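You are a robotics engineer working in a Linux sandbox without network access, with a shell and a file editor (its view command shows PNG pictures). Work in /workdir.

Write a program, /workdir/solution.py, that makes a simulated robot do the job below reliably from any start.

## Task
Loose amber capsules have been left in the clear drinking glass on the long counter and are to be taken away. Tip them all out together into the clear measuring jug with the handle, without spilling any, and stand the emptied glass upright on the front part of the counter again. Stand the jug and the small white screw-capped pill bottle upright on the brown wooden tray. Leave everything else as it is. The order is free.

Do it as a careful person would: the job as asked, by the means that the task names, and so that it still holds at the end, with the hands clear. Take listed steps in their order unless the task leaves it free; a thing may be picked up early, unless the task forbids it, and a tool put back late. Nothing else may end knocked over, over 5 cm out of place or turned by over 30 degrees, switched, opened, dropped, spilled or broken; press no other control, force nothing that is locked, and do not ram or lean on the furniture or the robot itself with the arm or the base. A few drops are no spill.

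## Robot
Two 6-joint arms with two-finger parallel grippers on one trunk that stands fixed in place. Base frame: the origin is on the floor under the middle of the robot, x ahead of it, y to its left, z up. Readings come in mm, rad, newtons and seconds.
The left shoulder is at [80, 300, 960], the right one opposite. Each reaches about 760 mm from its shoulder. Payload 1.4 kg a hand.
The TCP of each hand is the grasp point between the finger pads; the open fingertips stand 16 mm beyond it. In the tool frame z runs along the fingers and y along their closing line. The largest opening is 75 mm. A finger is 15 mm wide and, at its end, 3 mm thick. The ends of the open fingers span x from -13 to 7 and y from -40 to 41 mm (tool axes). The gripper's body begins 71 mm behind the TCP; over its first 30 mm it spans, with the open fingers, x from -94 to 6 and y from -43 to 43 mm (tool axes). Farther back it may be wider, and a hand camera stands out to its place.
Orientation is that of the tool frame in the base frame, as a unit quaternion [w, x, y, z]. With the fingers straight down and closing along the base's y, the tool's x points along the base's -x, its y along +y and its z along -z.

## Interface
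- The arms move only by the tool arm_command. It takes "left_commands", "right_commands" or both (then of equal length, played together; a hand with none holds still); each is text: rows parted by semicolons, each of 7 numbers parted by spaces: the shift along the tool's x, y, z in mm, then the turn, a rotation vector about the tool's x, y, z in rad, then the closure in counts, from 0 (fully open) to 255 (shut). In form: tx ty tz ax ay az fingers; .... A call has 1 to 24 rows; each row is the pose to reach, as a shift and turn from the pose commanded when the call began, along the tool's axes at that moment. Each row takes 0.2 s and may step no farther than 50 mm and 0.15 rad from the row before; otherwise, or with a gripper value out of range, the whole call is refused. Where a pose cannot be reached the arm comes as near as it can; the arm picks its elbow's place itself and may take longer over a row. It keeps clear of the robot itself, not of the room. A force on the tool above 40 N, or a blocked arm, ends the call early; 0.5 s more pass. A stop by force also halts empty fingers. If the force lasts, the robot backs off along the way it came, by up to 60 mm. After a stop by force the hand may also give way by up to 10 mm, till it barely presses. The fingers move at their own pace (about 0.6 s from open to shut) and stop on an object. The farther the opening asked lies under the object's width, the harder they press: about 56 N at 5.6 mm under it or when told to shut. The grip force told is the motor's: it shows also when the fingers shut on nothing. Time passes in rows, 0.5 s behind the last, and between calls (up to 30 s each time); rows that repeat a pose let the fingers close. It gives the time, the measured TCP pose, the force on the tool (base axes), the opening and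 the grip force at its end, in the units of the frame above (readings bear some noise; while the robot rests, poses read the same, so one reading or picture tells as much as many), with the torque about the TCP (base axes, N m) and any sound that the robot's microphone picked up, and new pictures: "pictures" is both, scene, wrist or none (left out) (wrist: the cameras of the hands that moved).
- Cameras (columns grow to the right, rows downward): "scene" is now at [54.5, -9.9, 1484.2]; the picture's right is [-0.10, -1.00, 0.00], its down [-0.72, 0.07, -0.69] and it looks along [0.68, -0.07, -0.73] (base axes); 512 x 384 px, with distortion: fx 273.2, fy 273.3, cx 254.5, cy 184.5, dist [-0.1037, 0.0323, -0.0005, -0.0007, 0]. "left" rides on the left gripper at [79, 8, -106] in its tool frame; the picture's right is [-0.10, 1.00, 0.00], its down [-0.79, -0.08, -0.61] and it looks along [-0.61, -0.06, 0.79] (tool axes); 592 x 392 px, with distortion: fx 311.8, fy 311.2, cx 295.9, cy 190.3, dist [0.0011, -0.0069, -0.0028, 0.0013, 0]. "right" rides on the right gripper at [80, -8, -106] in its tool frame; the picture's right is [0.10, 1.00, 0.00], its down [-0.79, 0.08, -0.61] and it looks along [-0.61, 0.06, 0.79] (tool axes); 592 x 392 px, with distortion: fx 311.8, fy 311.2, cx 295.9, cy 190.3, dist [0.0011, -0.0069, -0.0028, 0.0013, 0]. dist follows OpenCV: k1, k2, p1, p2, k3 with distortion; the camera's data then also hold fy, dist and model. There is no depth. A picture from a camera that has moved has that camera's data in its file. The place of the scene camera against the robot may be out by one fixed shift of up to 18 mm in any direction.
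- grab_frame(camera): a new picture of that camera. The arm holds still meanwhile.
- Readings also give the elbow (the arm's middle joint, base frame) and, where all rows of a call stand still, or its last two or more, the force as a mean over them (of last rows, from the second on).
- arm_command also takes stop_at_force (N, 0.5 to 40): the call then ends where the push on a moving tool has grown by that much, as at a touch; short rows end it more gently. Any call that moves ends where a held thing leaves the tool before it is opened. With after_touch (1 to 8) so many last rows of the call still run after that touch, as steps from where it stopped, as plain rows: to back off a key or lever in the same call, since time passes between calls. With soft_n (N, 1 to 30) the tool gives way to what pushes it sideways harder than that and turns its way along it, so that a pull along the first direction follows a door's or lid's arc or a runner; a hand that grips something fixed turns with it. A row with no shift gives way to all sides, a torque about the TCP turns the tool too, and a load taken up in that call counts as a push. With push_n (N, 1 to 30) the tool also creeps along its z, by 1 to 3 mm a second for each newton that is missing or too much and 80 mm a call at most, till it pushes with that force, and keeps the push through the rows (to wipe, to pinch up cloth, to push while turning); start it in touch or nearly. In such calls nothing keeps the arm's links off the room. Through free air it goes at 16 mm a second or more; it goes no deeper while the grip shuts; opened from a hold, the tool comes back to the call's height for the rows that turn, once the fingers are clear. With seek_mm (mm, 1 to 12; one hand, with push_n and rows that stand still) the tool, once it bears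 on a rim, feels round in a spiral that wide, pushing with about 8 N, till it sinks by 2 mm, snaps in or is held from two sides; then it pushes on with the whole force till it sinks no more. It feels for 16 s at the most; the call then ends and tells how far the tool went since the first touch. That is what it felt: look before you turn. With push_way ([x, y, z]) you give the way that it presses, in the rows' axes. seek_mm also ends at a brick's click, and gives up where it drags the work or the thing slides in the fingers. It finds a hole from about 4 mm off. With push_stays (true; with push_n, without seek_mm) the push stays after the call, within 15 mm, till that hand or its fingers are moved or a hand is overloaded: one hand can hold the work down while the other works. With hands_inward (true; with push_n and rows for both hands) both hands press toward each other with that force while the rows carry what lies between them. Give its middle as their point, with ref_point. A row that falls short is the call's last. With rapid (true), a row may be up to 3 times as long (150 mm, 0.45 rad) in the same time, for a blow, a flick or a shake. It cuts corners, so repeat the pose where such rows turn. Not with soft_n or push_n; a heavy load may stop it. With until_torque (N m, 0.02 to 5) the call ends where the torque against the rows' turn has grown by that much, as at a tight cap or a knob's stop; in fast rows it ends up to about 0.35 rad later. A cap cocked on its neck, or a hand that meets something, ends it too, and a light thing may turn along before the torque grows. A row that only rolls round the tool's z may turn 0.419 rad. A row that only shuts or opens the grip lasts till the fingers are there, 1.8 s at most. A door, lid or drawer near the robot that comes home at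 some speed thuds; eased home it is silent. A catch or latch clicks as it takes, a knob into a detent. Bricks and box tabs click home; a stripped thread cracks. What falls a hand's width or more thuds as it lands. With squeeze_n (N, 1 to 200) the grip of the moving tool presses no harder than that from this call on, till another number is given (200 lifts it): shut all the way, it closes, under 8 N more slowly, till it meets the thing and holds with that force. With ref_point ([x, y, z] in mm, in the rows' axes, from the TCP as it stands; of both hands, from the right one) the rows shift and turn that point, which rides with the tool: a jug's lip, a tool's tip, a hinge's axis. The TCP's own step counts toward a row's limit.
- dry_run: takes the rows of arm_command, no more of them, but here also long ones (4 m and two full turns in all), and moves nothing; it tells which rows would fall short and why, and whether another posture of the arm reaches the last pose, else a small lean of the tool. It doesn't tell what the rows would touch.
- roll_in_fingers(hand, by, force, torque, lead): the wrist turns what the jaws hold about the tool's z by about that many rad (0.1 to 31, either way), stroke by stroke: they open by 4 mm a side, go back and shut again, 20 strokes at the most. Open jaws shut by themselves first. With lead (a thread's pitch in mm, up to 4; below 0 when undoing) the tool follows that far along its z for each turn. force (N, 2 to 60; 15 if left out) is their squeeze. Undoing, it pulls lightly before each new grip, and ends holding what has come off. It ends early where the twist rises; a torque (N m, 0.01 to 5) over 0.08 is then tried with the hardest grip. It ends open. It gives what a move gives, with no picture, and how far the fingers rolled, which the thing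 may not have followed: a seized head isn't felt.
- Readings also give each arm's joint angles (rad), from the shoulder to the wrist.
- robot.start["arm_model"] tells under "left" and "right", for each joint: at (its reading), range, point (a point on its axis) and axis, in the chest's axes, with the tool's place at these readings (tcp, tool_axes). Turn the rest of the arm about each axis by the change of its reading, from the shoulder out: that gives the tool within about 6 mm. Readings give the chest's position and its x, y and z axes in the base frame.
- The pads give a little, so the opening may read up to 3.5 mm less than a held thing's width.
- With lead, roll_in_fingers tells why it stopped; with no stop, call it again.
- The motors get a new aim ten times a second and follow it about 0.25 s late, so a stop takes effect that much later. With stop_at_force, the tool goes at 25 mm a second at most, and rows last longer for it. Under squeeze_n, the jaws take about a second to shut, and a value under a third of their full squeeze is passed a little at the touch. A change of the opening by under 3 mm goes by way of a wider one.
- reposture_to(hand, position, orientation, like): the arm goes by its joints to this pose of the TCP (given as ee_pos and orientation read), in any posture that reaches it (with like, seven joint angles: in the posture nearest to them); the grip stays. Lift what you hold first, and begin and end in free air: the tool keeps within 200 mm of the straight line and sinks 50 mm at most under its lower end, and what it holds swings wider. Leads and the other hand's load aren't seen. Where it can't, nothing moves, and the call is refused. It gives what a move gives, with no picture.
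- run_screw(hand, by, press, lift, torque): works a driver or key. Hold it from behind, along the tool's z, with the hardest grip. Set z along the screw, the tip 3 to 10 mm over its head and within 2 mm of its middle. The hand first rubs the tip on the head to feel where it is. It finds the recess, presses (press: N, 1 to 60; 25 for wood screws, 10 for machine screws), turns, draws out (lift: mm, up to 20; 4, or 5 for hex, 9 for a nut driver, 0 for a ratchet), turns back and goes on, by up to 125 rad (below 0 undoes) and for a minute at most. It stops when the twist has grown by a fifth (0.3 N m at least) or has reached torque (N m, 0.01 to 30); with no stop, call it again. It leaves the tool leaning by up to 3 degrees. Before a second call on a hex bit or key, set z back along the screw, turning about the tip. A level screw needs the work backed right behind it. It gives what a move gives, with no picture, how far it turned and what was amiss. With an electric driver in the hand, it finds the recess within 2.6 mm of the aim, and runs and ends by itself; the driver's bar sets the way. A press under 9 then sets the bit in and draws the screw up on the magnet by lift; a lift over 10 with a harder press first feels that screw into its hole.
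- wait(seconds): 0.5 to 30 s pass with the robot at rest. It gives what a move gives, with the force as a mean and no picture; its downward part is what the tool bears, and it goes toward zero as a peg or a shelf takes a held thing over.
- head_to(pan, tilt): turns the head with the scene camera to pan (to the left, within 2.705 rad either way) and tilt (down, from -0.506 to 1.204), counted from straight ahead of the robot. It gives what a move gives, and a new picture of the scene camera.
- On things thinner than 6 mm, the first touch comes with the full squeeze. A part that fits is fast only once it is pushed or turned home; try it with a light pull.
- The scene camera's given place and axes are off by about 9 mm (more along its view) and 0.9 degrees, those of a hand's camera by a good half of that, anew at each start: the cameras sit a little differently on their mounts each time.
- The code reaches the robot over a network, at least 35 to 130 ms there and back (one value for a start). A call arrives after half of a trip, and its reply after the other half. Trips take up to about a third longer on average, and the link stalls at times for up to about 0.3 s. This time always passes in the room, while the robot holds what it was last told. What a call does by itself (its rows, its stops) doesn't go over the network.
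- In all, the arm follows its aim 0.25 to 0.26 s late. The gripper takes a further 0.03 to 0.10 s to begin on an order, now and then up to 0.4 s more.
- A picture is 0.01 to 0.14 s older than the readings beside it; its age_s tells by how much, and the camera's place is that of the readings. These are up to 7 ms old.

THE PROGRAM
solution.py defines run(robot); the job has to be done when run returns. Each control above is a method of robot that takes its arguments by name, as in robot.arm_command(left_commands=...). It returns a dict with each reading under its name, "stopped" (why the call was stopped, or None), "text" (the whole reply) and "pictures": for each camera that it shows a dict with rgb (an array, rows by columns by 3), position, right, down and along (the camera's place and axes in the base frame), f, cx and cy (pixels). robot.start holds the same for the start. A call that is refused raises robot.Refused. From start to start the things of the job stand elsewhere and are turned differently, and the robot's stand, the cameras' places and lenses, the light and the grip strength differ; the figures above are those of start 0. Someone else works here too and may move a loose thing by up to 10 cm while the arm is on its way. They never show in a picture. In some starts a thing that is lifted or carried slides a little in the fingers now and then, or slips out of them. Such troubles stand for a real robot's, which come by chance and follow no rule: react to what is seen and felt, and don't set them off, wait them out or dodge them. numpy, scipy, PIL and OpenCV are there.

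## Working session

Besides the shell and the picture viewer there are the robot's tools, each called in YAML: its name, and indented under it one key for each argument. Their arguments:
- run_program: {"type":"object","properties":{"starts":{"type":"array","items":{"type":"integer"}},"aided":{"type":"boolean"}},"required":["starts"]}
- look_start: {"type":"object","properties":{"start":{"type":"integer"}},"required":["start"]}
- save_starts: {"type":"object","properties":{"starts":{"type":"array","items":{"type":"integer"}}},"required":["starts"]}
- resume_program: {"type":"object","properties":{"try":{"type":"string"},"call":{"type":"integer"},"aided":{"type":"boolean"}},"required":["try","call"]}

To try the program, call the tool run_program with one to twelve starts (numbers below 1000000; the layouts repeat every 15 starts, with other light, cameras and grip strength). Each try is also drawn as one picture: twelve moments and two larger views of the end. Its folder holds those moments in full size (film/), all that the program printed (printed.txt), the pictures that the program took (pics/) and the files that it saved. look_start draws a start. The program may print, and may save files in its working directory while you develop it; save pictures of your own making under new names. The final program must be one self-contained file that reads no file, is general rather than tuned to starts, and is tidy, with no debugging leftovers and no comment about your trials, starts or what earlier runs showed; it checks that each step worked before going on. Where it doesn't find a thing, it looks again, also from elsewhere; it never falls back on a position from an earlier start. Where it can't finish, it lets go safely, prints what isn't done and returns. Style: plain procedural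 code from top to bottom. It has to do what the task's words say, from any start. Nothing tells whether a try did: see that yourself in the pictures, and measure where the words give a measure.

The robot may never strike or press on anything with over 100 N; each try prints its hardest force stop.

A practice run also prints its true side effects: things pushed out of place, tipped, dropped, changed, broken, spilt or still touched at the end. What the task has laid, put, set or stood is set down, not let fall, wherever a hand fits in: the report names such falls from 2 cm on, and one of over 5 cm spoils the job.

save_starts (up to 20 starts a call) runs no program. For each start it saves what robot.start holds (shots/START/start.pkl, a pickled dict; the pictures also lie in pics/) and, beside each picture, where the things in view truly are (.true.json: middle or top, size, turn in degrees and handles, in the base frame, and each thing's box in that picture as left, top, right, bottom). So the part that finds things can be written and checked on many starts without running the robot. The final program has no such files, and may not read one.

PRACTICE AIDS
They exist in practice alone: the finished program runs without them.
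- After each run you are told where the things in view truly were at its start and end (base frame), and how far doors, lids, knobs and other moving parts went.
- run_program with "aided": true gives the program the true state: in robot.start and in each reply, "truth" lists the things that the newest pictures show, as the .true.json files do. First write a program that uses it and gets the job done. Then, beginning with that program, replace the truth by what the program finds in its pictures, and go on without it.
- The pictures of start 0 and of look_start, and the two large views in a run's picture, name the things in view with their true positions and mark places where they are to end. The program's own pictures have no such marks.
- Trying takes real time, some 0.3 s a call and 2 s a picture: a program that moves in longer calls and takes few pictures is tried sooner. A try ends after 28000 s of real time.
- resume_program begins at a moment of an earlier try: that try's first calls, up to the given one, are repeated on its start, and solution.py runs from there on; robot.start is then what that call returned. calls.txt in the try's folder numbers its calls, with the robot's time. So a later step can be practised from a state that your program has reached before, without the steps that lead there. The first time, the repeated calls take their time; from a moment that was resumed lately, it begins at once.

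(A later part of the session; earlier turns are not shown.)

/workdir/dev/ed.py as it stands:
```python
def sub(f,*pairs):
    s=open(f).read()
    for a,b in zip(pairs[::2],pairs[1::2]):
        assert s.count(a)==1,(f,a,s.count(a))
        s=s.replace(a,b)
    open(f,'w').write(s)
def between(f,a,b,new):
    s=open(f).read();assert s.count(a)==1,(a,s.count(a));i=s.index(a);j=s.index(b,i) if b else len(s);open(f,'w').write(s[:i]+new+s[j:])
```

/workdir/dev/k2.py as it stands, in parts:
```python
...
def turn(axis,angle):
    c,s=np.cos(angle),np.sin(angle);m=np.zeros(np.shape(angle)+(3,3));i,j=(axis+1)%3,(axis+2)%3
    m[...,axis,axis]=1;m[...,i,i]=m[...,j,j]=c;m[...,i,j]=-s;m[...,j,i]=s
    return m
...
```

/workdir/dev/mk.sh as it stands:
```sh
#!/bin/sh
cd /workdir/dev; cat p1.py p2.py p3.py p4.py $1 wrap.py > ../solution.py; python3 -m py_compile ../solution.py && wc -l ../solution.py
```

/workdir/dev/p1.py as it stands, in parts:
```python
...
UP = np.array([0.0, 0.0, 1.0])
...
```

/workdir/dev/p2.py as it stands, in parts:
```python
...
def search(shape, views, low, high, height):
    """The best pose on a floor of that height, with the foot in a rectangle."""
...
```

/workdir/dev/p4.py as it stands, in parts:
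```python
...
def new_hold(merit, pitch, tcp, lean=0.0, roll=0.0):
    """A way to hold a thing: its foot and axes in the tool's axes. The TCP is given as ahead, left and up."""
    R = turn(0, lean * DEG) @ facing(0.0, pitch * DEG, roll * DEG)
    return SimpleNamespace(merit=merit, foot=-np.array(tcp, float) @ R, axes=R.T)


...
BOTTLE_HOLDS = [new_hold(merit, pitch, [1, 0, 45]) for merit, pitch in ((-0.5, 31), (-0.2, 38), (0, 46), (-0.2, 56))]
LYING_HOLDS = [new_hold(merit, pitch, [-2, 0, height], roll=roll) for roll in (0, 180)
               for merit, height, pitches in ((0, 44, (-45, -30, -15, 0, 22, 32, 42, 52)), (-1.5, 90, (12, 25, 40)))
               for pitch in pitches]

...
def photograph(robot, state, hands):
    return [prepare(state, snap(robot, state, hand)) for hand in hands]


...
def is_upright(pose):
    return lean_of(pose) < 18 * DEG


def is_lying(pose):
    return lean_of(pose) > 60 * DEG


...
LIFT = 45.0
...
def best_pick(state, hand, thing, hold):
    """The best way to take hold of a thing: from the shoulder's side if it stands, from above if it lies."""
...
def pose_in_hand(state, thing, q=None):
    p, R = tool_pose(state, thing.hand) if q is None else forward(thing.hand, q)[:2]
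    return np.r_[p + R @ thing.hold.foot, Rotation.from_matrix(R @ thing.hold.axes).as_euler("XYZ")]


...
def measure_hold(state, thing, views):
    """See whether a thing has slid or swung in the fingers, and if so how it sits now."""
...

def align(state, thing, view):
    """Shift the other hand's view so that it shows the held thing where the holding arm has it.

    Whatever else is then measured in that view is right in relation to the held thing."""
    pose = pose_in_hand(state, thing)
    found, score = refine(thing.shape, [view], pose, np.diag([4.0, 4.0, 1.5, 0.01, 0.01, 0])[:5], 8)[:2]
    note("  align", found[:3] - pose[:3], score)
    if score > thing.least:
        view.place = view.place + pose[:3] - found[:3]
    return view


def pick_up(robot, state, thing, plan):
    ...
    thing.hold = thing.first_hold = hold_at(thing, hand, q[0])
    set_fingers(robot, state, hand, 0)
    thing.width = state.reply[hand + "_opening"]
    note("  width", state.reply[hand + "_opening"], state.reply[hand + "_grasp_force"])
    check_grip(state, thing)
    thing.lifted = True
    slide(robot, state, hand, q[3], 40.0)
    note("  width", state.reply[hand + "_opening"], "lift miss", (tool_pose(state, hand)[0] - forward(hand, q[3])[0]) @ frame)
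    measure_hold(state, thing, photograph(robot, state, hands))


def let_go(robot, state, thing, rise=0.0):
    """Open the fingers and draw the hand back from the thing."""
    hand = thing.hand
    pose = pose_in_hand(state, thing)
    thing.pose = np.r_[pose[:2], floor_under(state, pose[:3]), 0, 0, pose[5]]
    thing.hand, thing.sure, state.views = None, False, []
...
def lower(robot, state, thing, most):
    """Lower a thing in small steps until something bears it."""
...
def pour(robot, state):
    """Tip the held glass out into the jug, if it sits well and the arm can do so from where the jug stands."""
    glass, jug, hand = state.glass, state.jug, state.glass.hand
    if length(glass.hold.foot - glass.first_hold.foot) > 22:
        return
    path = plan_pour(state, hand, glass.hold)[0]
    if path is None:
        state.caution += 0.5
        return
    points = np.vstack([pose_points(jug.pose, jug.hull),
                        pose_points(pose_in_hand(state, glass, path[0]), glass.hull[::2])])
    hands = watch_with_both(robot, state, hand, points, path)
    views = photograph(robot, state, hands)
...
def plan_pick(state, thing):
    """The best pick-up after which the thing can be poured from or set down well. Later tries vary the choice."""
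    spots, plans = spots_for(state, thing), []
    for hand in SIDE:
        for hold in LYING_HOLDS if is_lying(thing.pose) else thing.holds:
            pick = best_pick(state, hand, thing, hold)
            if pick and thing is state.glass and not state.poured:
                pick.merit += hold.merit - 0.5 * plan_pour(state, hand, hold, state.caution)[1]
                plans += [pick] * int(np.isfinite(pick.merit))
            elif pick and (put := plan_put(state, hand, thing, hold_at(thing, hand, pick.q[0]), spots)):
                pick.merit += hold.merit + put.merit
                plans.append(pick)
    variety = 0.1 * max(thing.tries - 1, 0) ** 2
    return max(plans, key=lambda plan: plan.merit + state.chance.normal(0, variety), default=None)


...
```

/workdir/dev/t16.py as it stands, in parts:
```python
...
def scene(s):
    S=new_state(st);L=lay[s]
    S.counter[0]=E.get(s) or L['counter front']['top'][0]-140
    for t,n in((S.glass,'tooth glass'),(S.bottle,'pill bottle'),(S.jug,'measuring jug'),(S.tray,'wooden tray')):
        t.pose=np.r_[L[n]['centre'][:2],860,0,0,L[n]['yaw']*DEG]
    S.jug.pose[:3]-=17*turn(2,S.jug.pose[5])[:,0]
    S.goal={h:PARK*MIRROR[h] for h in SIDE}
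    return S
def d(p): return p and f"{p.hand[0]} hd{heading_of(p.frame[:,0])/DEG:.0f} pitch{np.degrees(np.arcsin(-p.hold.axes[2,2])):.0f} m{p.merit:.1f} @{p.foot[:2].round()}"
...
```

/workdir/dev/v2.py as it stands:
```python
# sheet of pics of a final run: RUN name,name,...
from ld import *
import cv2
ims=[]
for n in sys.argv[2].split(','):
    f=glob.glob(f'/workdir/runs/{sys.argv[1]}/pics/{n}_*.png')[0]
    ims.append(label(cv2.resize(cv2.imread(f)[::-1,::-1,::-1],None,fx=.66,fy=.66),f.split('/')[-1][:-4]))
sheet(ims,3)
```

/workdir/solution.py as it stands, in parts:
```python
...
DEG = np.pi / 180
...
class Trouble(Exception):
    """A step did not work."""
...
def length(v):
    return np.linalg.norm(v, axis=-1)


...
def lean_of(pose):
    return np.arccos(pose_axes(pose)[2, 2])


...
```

View /workdir/tmp/m.png

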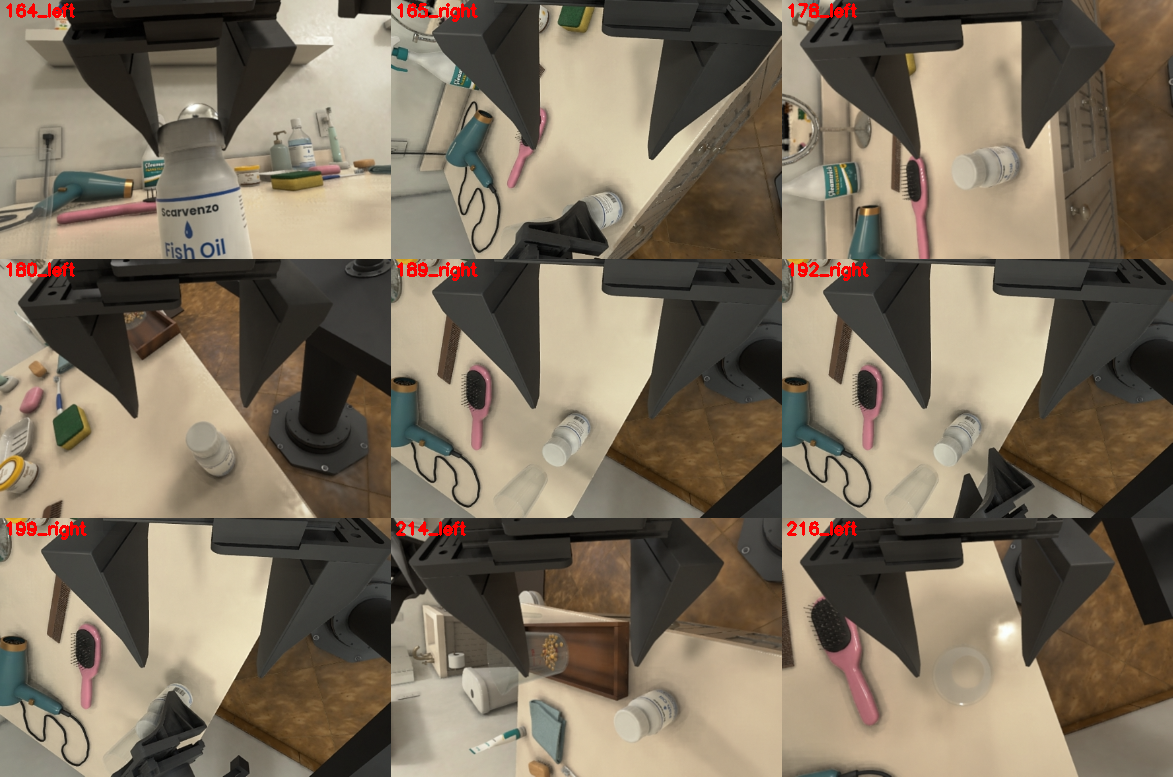

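```bash
cd /workdir/runs; for r in 010_start114 013_start208 015_start402; do echo == $r; grep -B7 -m1 "STOP" $r/notes.txt | cut -c1-150; done; echo; echo all holds with slide; grep -H " hold " 01[0357]_*/notes.txt 00[89]_*/notes.txt | python3 -c "
import sys,re
for l in sys.stdin:
    m=re.search(r'hold (\w+) \[([^\]]*)\] \[([^\]]*)\] (\S+) (\S+)',l)
    if not m: continue
    v=[float(x) for x in m[2].split()]
    if abs(v[2])>8 and float(m[5])>1.2*float(m[4]): print(l.strip()[:130])
"; grep -H "slid" 01[0-8]_*/printed.txt | cut -c1-120
```

```text
== 010_start114
#156   final [517.7 416.4 857.3] [-1.8  2.8 -1.1]
#157   miss [-1.6 -0.2 -1.5]
#159   miss [-0.6 -0.8 -0.9]
#160   width 49.90 55.90
#161   width 49.90 lift miss [-0.1 -0.2 -4. ]
#163 hold bottle [-1.  -0.  -0.8] [-0.  1.] 1.22 0.15 0.15
#163 put bottle left [ 405.6 -172.3  867.8] -53.80 [-53.8  37.5  -6.9   7.4  -0.    0. ] 14.84
#166 STOP time_s: 353.8
== 013_start208
#87   final [517.8  72.5 860.3] [-0.9 -1.   0.5]
#89   miss [-0.9  1.   0.2]
#90   miss [-0.5 -0.1  1. ]
#91   width 7.30 60.00
#92   width 7.30 lift miss [-1.7 -1.3 -1.7]
#94 hold jug [-3.1 -2.  -3.2] [ 0.  -0.9] 0.11 0.17
#94 put jug right [ 464.5 -367.2  864.5] [ 1.  -0.2  0. ] [ 1.3 -1.9 27.2 12.7 -8.5  3.1] 14.97
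#95 STOP time_s: 217.1
== 015_start402
#184   final [508.1 -31.7 859.7] [-1.7  4.3  1.5]
#185   miss [-1.1 -0.7 -1.9]
#186   miss [-1.9  0.1 -1.7]
#187   width 51.10 55.80
#188   width 51.10 lift miss [-1.1  0.6 -3.5]
#190 hold bottle [ 4.1 -0.   2.7] [ 1.2 -2.3] 0.21 0.28
#190 put bottle right [ 518.6 -307.   864. ] [ 1. -0.  0.] [-0.9 13.9 27.9 -0.7 -0.   0. ] 15.00
#191 STOP time_s: 425.9

all holds with slide
013_start200/notes.txt:#78 hold glass [-1.2  0.  10.8] [-0.4 -2.8] 0.11 0.16
013_start207/notes.txt:#72 hold glass [12.7 -0.   9.1] [-2. -7.] 0.06 0.14
013_start209/notes.txt:#98 hold jug [-4.3  1.3 -8.4] [-0.1  1. ] 0.14 0.17
015_start402/notes.txt:#108 hold jug [ 0.4  0.8 -8.9] [ 0.2 -0.9] 0.12 0.20
015_start403/notes.txt:#43 hold glass [ -9.6  -0.  -17.7] [0.6 5.2] 0.10 0.39
015_start411/notes.txt:#91 hold glass [ -3.8  -0.  -24.2] [-2.8  3.5] 0.08 0.32
015_start412/notes.txt:#68 hold glass [ 2.8 -0.   8.1] [-0.4 -0.8] 0.13 0.19
015_start412/notes.txt:#135 hold bottle [ 2.  -0.   9.8] [ 0.1 -0.6] 0.19 0.28
017_start402/notes.txt:#101 hold jug [ 10.   -4.1 -17. ] [ 0.9 -2.2] 0.07 0.24Traceback (most recent call last):
  File "<string>", line 7, in <module>
    if abs(v[2])>8 and float(m[5])>1.2*float(m[4]): print(l.strip()[:130])
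                                       ~~~~~^^^^^^
ValueError: could not convert string to float: '[0.21'
```

```bash
cd /workdir/dev; python3 v2.py 018_start510 157,158,164,191,198,199,225,231,240
```

```text
(no output)
```

View /workdir/tmp/m.png

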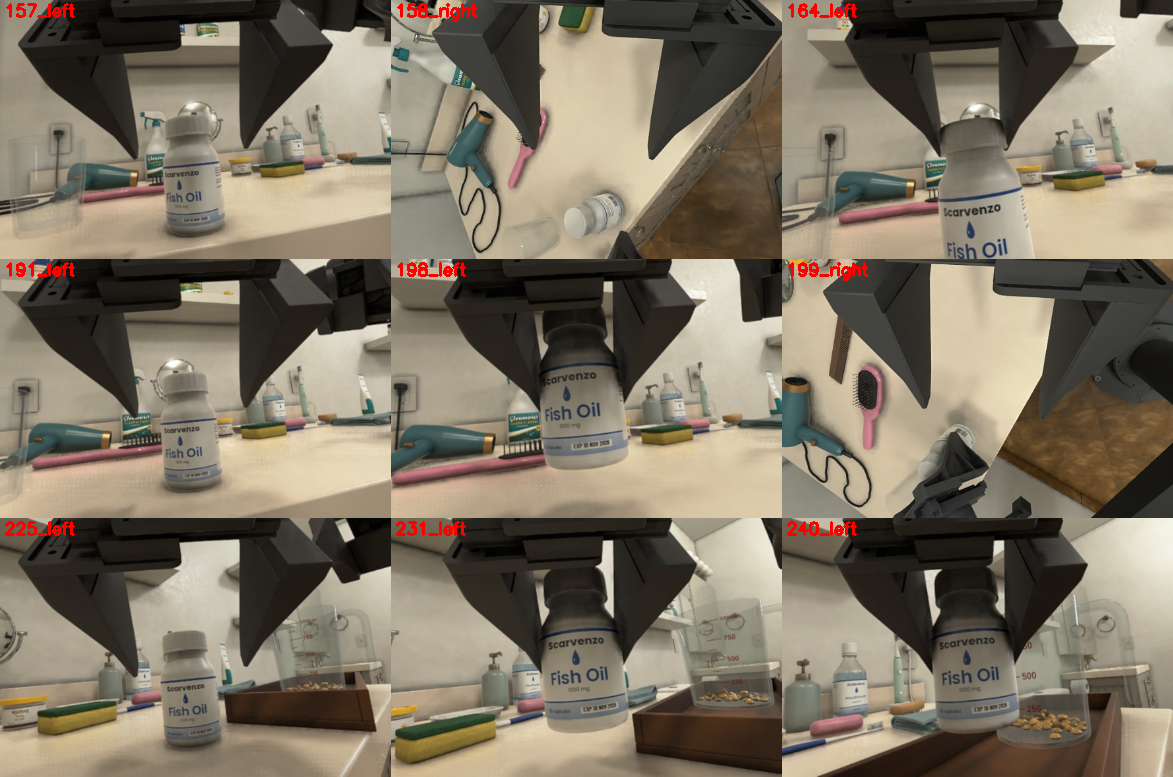

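```bash
cd /workdir/dev; python3 - <<'E'
from ed import *
sub('p4.py',
'''    measure_hold(state, thing, photograph(robot, state, hands))


def let_go''','''    measure_hold(state, thing, photograph(robot, state, hands))
    if sits_badly(thing) and lean_of(pose_in_hand(state, thing)) < 10 * DEG:
        lower(robot, state, thing, LIFT + 25)
        let_go(robot, state, thing)
        raise Trouble(f"the {thing.name} slid in the fingers as it was lifted")


def let_go''',
'''def align(state''','''def sits_badly(thing):
    return length(thing.hold.foot - thing.first_hold.foot) > 22


def align(state''',
'    if length(glass.hold.foot - glass.first_hold.foot) > 22:\n','    if sits_badly(glass):\n')
E
./mk.sh stage.py
```

```text
1760 ../solution.py
```

run_program:
  starts: [120,122,124,126,127,131]
  aided: true

```text
start 120: the program ran to its end; ended at 383 s after 178 calls; force stops 0; side effects: none; picture: runs/019_start120/film.png
truly, at the start (base frame, mm): tooth glass middle [540.0, 190.0, 910.0], turned -90.0 degrees; measuring jug middle [557.0, 21.0, 932.0], turned -107.0 degrees; counter front top [540.0, 90.0, 860.0], turned -90.0 degrees; wooden tray middle [503.0, -324.0, 877.0], turned -80.0 degrees; pill bottle middle [452.0, 252.0, 908.0], turned -124.0 degrees; hairbrush middle [711.0, 320.0, 880.0], turned -85.0 degrees; right counter door middle [440.0, -315.0, 477.0], turned to 0.0 degrees (shut 0.0, open 100.0); face cloth middle [740.0, -367.0, 871.0]; counter top drawer middle [650.0, 90.0, 698.0], slid to 0.0 (shut 0.0, open 430.0)
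truly, at the end (base frame, mm): tooth glass middle [540.0, 190.0, 910.0], turned -90.0 degrees; measuring jug middle [557.0, 21.0, 932.0], turned -107.0 degrees; wooden tray middle [503.0, -324.0, 877.0], turned -80.0 degrees; pill bottle middle [486.0, -223.0, 916.0], turned 174.0 degrees; lid middle [486.0, -223.0, 958.0], turned 174.0 degrees
truly, parts that move: right counter door turns from 0 (shut) to 100 (open) degrees: 0 at the start, 0 to 0 on the way, 0 at the end; counter top drawer slides from 0 (shut) to 430 (open) mm: 0 at the start, 0 to 0 on the way, 0 at the end; hair dryer switch slides from 0 (shut) to 14 (open) mm: -0 at the start, -0 to -0 on the way, -0 at the end
round 0 pushed True 74
  picks 1 upright True True
round 1 pushed True 231
  picks 1 upright True True
round 2 pushed True 22
  picks 1 upright True True
All done.
real 483 s, cpu 54 s

start 122: the program ran to its end; ended at 166 s after 58 calls; force stops 0; side effects: none; picture: runs/019_start122/film.png
truly, at the start (base frame, mm): tooth glass middle [591.0, 209.0, 910.0], turned -105.0 degrees; measuring jug middle [618.0, 65.0, 932.0], turned -18.0 degrees; counter front top [590.0, 90.0, 860.0], turned -90.0 degrees; wooden tray middle [588.0, -234.0, 877.0], turned -91.0 degrees; pill bottle middle [621.0, 325.0, 908.0], turned 65.0 degrees; lid middle [621.0, 325.0, 950.0], turned 65.0 degrees; hairbrush middle [761.0, 320.0, 880.0], turned -85.0 degrees; face cloth middle [790.0, -367.0, 871.0]; counter top drawer middle [700.0, 90.0, 698.0], slid to 0.0 (shut 0.0, open 430.0); right counter door middle [490.0, -315.0, 477.0], turned to 0.0 degrees (shut 0.0, open 100.0)
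truly, at the end (base frame, mm): tooth glass middle [591.0, 209.0, 910.0], turned -105.0 degrees; measuring jug middle [618.0, 65.0, 932.0], turned -18.0 degrees; counter front top [590.0, 90.0, 860.0], turned -90.0 degrees; wooden tray middle [588.0, -234.0, 877.0], turned -91.0 degrees; pill bottle middle [642.0, 310.0, 911.0], turned 64.0 degrees
truly, parts that move: counter top drawer slides from 0 (shut) to 430 (open) mm: 0 at the start, 0 to 0 on the way, 0 at the end; right counter door turns from 0 (shut) to 100 (open) degrees: 0 at the start, 0 to 0 on the way, 0 at the end; make-up mirror glass turns from -60 (shut) to 60 (open) degrees: -0 at the start, -0 to -0 on the way, -0 at the end; hair dryer switch slides from 0 (shut) to 14 (open) mm: -0 at the start, -0 to -0 on the way, -0 at the end
round 0 pushed True 310
Trying again: the bottle can't be reached
Trying again: the bottle can't be reached
Trying again: the bottle can't be reached
Trying again: the bottle can't be reached
Trying again: the bottle can't be reached
Trying again: the bottle can't be reached
Trying again: the bottle can't be reached
Trying again: the bottle can't be reached
  picks 8 upright False False
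Not done: the bottle isn't seen standing in its place
real 220 s, cpu 47 s

start 124: the program ran to its end; ended at 298 s after 131 calls; force stops 0; side effects: none; picture: runs/019_start124/film.png
truly, at the start (base frame, mm): tooth glass middle [589.0, 173.0, 910.0], turned -149.0 degrees; measuring jug middle [552.0, 29.0, 932.0], turned -171.0 degrees; counter front top [540.0, 90.0, 860.0], turned -90.0 degrees; wooden tray middle [567.0, -293.0, 877.0], turned 92.0 degrees; pill bottle middle [446.0, 377.0, 908.0], turned -138.0 degrees; lid middle [446.0, 377.0, 950.0], turned -138.0 degrees; face cloth middle [740.0, -367.0, 871.0]; right counter door middle [440.0, -315.0, 477.0], turned to 0.0 degrees (shut 0.0, open 100.0); hairbrush middle [711.0, 320.0, 880.0], turned -85.0 degrees; toothbrush middle [805.0, -195.0, 868.0], turned -84.0 degrees; sponge middle [750.0, -30.0, 876.0]; counter top drawer middle [650.0, 90.0, 698.0], slid to 0.0 (shut 0.0, open 430.0)
truly, at the end (base frame, mm): tooth glass middle [589.0, 173.0, 910.0], turned -149.0 degrees; measuring jug middle [552.0, 29.0, 932.0], turned -171.0 degrees; counter front top [540.0, 90.0, 860.0], turned -90.0 degrees; wooden tray middle [567.0, -293.0, 877.0], turned 92.0 degrees; pill bottle middle [576.0, -401.0, 916.0], turned 172.0 degrees; lid middle [576.0, -401.0, 958.0], turned 172.0 degrees
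truly, parts that move: right counter door turns from 0 (shut) to 100 (open) degrees: 0 at the start, 0 to 0 on the way, 0 at the end; counter top drawer slides from 0 (shut) to 430 (open) mm: 0 at the start, 0 to 0 on the way, 0 at the end; hair dryer switch slides from 0 (shut) to 14 (open) mm: -0 at the start, -0 to -0 on the way, -0 at the end; counter middle drawer slides from 0 (shut) to 430 (open) mm: 0 at the start, 0 to 0 on the way, 0 at the end
round 0 pushed True 310
  picks 1 upright True True
round 1 pushed False 45
  picks 0 upright True True
round 2 pushed False 145
  picks 1 upright True True
All done.
real 416 s, cpu 51 s

start 126: the program ran to its end; ended at 478 s after 220 calls; force stops 0; side effects: none; picture: runs/019_start126/film.png
truly, at the start (base frame, mm): tooth glass middle [560.0, 193.0, 910.0], turned 105.0 degrees; measuring jug middle [531.0, 0.0, 932.0], turned -34.0 degrees; counter front top [540.0, 90.0, 860.0], turned -90.0 degrees; wooden tray middle [550.0, -337.0, 877.0], turned 99.0 degrees; pill bottle middle [547.0, 338.0, 908.0], turned -82.0 degrees; lid middle [547.0, 338.0, 950.0], turned -82.0 degrees; hairbrush middle [711.0, 320.0, 880.0], turned -85.0 degrees; face cloth middle [740.0, -367.0, 871.0]; counter top drawer middle [650.0, 90.0, 698.0], slid to 0.0 (shut 0.0, open 430.0); right counter door middle [440.0, -315.0, 477.0], turned to 0.0 degrees (shut 0.0, open 100.0); toothbrush middle [805.0, -195.0, 868.0], turned -84.0 degrees; comb middle [815.0, 210.0, 862.0], turned -98.0 degrees; sponge middle [750.0, -30.0, 876.0]
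truly, at the end (base frame, mm): tooth glass middle [560.0, 193.0, 910.0], turned 105.0 degrees; measuring jug middle [531.0, 0.0, 932.0], turned -34.0 degrees; counter front top [540.0, 90.0, 860.0], turned -90.0 degrees; wooden tray middle [550.0, -337.0, 877.0], turned 99.0 degrees; pill bottle middle [530.0, -206.0, 916.0], turned 160.0 degrees; lid middle [530.0, -206.0, 958.0], turned 160.0 degrees
truly, parts that move: counter top drawer slides from 0 (shut) to 430 (open) mm: 0 at the start, 0 to 0 on the way, 0 at the end; right counter door turns from 0 (shut) to 100 (open) degrees: 0 at the start, 0 to 0 on the way, 0 at the end; hair dryer switch slides from 0 (shut) to 14 (open) mm: -0 at the start, -0 to -0 on the way, -0 at the end; left counter door turns from 0 (shut) to 100 (open) degrees: 0 at the start, 0 to 0 on the way, 0 at the end; make-up mirror glass turns from -60 (shut) to 60 (open) degrees: -0 at the start, -0 to -0 on the way, -0 at the end
round 0 pushed True 40
  picks 1 upright True True
round 1 pushed True 17
  picks 2 upright True True
round 2 pushed True 352
Trying again: the bottle isn't seen where it was
  picks 2 upright True True
All done.
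real 640 s, cpu 63 s

start 127: the program ran to its end; ended at 370 s after 177 calls; force stops 0; side effects: none; picture: runs/019_start127/film.png
truly, at the start (base frame, mm): tooth glass middle [487.0, 139.0, 910.0], turned -3.0 degrees; measuring jug middle [506.0, 11.0, 932.0], turned 171.0 degrees; counter front top [490.0, 90.0, 860.0], turned -90.0 degrees; wooden tray middle [470.0, -305.0, 877.0], turned -74.0 degrees; pill bottle middle [431.0, 411.0, 908.0], turned 3.0 degrees; lid middle [431.0, 411.0, 950.0], turned 3.0 degrees; hairbrush middle [661.0, 320.0, 880.0], turned -85.0 degrees; counter top drawer middle [600.0, 90.0, 698.0], slid to 0.0 (shut 0.0, open 430.0); comb middle [765.0, 210.0, 862.0], turned -98.0 degrees; face cloth middle [690.0, -367.0, 871.0]; right counter door middle [390.0, -315.0, 477.0], turned to 0.0 degrees (shut 0.0, open 100.0); hair dryer switch middle [789.0, 486.0, 907.0], slid to -0.0 (shut 0.0, open 14.0); sponge middle [700.0, -30.0, 876.0]
truly, at the end (base frame, mm): tooth glass middle [487.0, 139.0, 910.0], turned -3.0 degrees; measuring jug middle [506.0, 11.0, 932.0], turned 171.0 degrees; counter front top [490.0, 90.0, 860.0], turned -90.0 degrees; wooden tray middle [470.0, -305.0, 877.0], turned -74.0 degrees; pill bottle middle [443.0, -206.0, 916.0], turned -39.0 degrees; lid middle [443.0, -206.0, 958.0], turned -39.0 degrees
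truly, parts that move: counter top drawer slides from 0 (shut) to 430 (open) mm: 0 at the start, 0 to 0 on the way, 0 at the end; right counter door turns from 0 (shut) to 100 (open) degrees: 0 at the start, 0 to 0 on the way, 0 at the end; hair dryer switch slides from 0 (shut) to 14 (open) mm: -0 at the start, -0 to -0 on the way, -0 at the end; left counter door turns from 0 (shut) to 100 (open) degrees: 0 at the start, 0 to 0 on the way, 0 at the end
round 0 pushed True 3
  picks 1 upright True True
round 1 pushed True 8
  picks 1 upright True True
round 2 pushed True 34
  picks 1 upright True True
All done.
real 507 s, cpu 55 s

start 131: the program ran to its end; ended at 532 s after 247 calls; force stops 0; side effects: none; picture: runs/019_start131/film.png
truly, at the start (base frame, mm): tooth glass middle [426.0, 201.0, 910.0], turned 68.0 degrees; measuring jug middle [478.0, 53.0, 932.0], turned -4.0 degrees; counter front top [490.0, 90.0, 860.0], turned -90.0 degrees; wooden tray middle [445.0, -229.0, 877.0], turned -76.0 degrees; pill bottle middle [458.0, 346.0, 908.0], turned 33.0 degrees; lid middle [458.0, 346.0, 950.0], turned 33.0 degrees; hairbrush middle [661.0, 320.0, 880.0], turned -85.0 degrees; face cloth middle [690.0, -367.0, 871.0]; counter top drawer middle [600.0, 90.0, 698.0], slid to 0.0 (shut 0.0, open 430.0); right counter door middle [390.0, -315.0, 477.0], turned to 0.0 degrees (shut 0.0, open 100.0)
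truly, at the end (base frame, mm): tooth glass middle [426.0, 201.0, 910.0], turned 68.0 degrees; measuring jug middle [478.0, 53.0, 932.0], turned -4.0 degrees; counter front top [490.0, 90.0, 860.0], turned -90.0 degrees; wooden tray middle [445.0, -229.0, 877.0], turned -76.0 degrees; pill bottle middle [417.0, -110.0, 916.0], turned -22.0 degrees; lid middle [417.0, -110.0, 958.0], turned -22.0 degrees
truly, parts that move: counter top drawer slides from 0 (shut) to 430 (open) mm: 0 at the start, 0 to 0 on the way, 0 at the end; right counter door turns from 0 (shut) to 100 (open) degrees: 0 at the start, 0 to 0 on the way, 0 at the end; hair dryer switch slides from 0 (shut) to 14 (open) mm: -0 at the start, -0 to -0 on the way, -0 at the end; left counter door turns from 0 (shut) to 100 (open) degrees: 0 at the start, 0 to 0 on the way, 0 at the end
round 0 pushed True 116
  picks 1 upright True True
round 1 pushed True 319
  picks 3 upright True True
round 2 pushed True 57
  picks 1 upright True True
All done.
real 676 s, cpu 62 s
```

```bash
cd /workdir/dev; python3 fin.py | tail -1; grep -H "found bottle" ../runs/019_*/notes.txt | awk '$NF>10' | cut -c9-110; cat > t58.py <<'E'
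from t16 import *
S=scene(2);S.poured=True;B=S.bottle;B.liked=np.array([S.counter[0]+105,0,0])
for psi in (300,310,325,340):
  ax=turn(2,psi*DEG)@turn(1,29*DEG)@UP;B.pose=np.r_[np.array([642,310,911.])-48*ax,np.arctan2(-ax[1],ax[2]),np.arcsin(ax[0]),0.3]
  print(psi,[(p,h,d(best_pick(S,'left',B,new_hold(0,p,[1,0,h]))) is not None) for h in (45,) for p in (0,10,20,31,38,46)])
E
python3 t58.py
```

```text
1656 lines
019_start120/notes.txt:#41 found bottle [437.6 262.6 867.2] 0.00 30.11
019_start120/notes.txt:#87 found bottle [504.4 377.6 867.1] 14.86 29.20
019_start120/notes.txt:#137 found bottle [498.4 377.6 867.7] -23.71 32.14
019_start122/notes.txt:#54 found bottle [623.  309.1 866.6] 0.00 31.18
019_start122/notes.txt:#54 found bottle [622.7 309.  866.6] 0.00 31.36
019_start122/notes.txt:#54 found bottle [622.7 309.  866.7] 0.00 31.38
019_start122/notes.txt:#54 found bottle [622.7 309.  866.6] 0.00 31.38
019_start122/notes.txt:#54 found bottle [622.7 309.  866.6] 0.00 31.41
019_start122/notes.txt:#54 found bottle [622.6 309.  866.7] 0.00 31.40
019_start122/notes.txt:#54 found bottle [622.6 309.  866.7] 0.00 31.42
019_start122/notes.txt:#54 found bottle [622.6 309.  866.6] 0.00 31.43
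019_start124/notes.txt:#42 found bottle [463.2 369.2 866. ] 0.00 28.17
019_start126/notes.txt:#45 found bottle [539.6 331.4 866.3] 0.00 31.30
019_start126/notes.txt:#89 found bottle [510.4 342.2 883.3] 0.54 90.00
019_start126/notes.txt:#122 found bottle [480.1 318.6 881.5] 0.33 90.00
019_start126/notes.txt:#173 found bottle [501.2 295.7 868.3] -143.38 31.28
019_start126/notes.txt:#177 found bottle [493.2 326.3 868.6] -143.38 29.44
019_start127/notes.txt:#41 found bottle [436.2 396.9 869. ] 0.00 30.75
019_start127/notes.txt:#86 found bottle [452.9 287.4 869.8] -15.46 32.81
019_start127/notes.txt:#131 found bottle [445.6 291.2 869.3] -15.00 32.74
019_start131/notes.txt:#44 found bottle [452.1 361.8 867.6] 0.00 29.26
019_start131/notes.txt:#89 found bottle [488.2 355.7 884.7] 1.64 90.00
019_start131/notes.txt:#120 found bottle [438.3 422.8 883.4] -3.17 90.00
019_start131/notes.txt:#151 found bottle [475.8 382.  883.8] -1.78 90.00
019_start131/notes.txt:#203 found bottle [466.6 368.2 866.7] 38.45 30.01
300 [(0, 45, True), (10, 45, True), (20, 45, True), (31, 45, False), (38, 45, False), (46, 45, False)]
310 [(0, 45, True), (10, 45, True), (20, 45, True), (31, 45, False), (38, 45, False), (46, 45, False)]
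325 [(0, 45, True), (10, 45, True), (20, 45, True), (31, 45, False), (38, 45, False), (46, 45, False)]
340 [(0, 45, True), (10, 45, True), (20, 45, True), (31, 45, False), (38, 45, False), (46, 45, False)]
```

```bash
cd /workdir/dev; python3 - <<'E'
from ed import *
sub('p4.py','for hold in LYING_HOLDS if is_lying(thing.pose) else thing.holds:','for hold in thing.holds if is_upright(thing.pose) else FALLEN_HOLDS:',
'''LYING_HOLDS = [new_hold(merit, pitch, [-2, 0, height], roll=roll) for roll in (0, 180)
               for merit, height, pitches in ((0, 44, (-45, -30, -15, 0, 22, 32, 42, 52)), (-1.5, 90, (12, 25, 40)))
               for pitch in pitches]''','''FALLEN_HOLDS = [new_hold(merit, pitch, [-2, 0, height], roll=roll) for roll in (0, 180)
                for merit, height, pitches in ((0, 44, (-45, -30, -15, 0, 22, 32, 42, 54)), (-1.5, 90, (12, 25, 40)))
                for pitch in pitches]''')
E
timeout 300 python3 t57.py 2 3 6; timeout 250 python3 t47.py 3 6
```

```text
layout 2 450.0 [591. 209.]
   60 TTTTTTTTTTTT | TTTTTTTTTTTT | TTTTTTTTTTTT | TTTTTTTTTTTT
   130 TTTTTTTTTTTT | TTTTTTTTTTTT |              | TTTTTTTTTTTT
   200 ..TTTTTTTTTT | .TTTTTTTTTTT | ...cTTTTTTT. | ..TTTTTTTTT.
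layout 3 450.0 [592. 204.]
   60 TTTTTTTTTTTT | TTTTTTTTTTTT | TTTTTTTTTTTT | TTTTTTTTTTTT
   130 TTTTTTTTTTTT | TTTTTTTTTTTT |              | TTTTTTTTTTTT
   200 ..TTTTTTTTTT | .TTTTTTTTTTT | ...ccTTTTTT. | ..TTTTTTTTT.
layout 6 400.0 [560. 193.]
   60 TTTTTTTTTTTT | TTTTTTTTTTTT | TTTTTTTTTTTT | TTTTTTTTTTTT
   130 TTTTTTTTTTTT | TTTTTTTTTTTT |              | TTTTTTTTTTTT
   200 TTTTTTTTTTTT | TTTTTTTTTTTT |              | lTTTTTTTTTTT
layout 3 450.0 [592. 204.] 36.48201632499695
   110 xxxxTccccTcx | xx3cTcccccxx | xxx2ccTTTTxx | .x2TcT.TTTxx
   170 xxxxccccccxx | xx3.Tcccc.xx | .....ccc...x | ..22cT.TT...
layout 6 400.0 [560. 193.] 47.13639450073242
   110 2222TccccTc2 | 222TTcccTc22 | 222ccTTTTT22 | 22cTTTTTTTT2
   170 2222TccccT22 | 222cTcccc222 | 2...c.TTTT.. | 23.TcTTTTT23
```

```bash
cd /workdir/dev; timeout 200 python3 mock.py 0,3,9:bottle:0.1,14 | grep -v "^p[iu]"; python3 fin.py | grep -v "{'_'}"; cp ../solution.py ../tmp/final_020.py; for k in 1 2 3 4; do cp p$k.py p$k.bak6; done
```

```text
== layout 0
All done.
calls 137 6s
== layout 3
All done.
calls 142 6s
== layout 9:bottle:0.1
Trying again: left the tool
TROUBLE left the tool
All done.
calls 154 7s
== layout 14
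All done.
calls 169 7s
1656 lines
```

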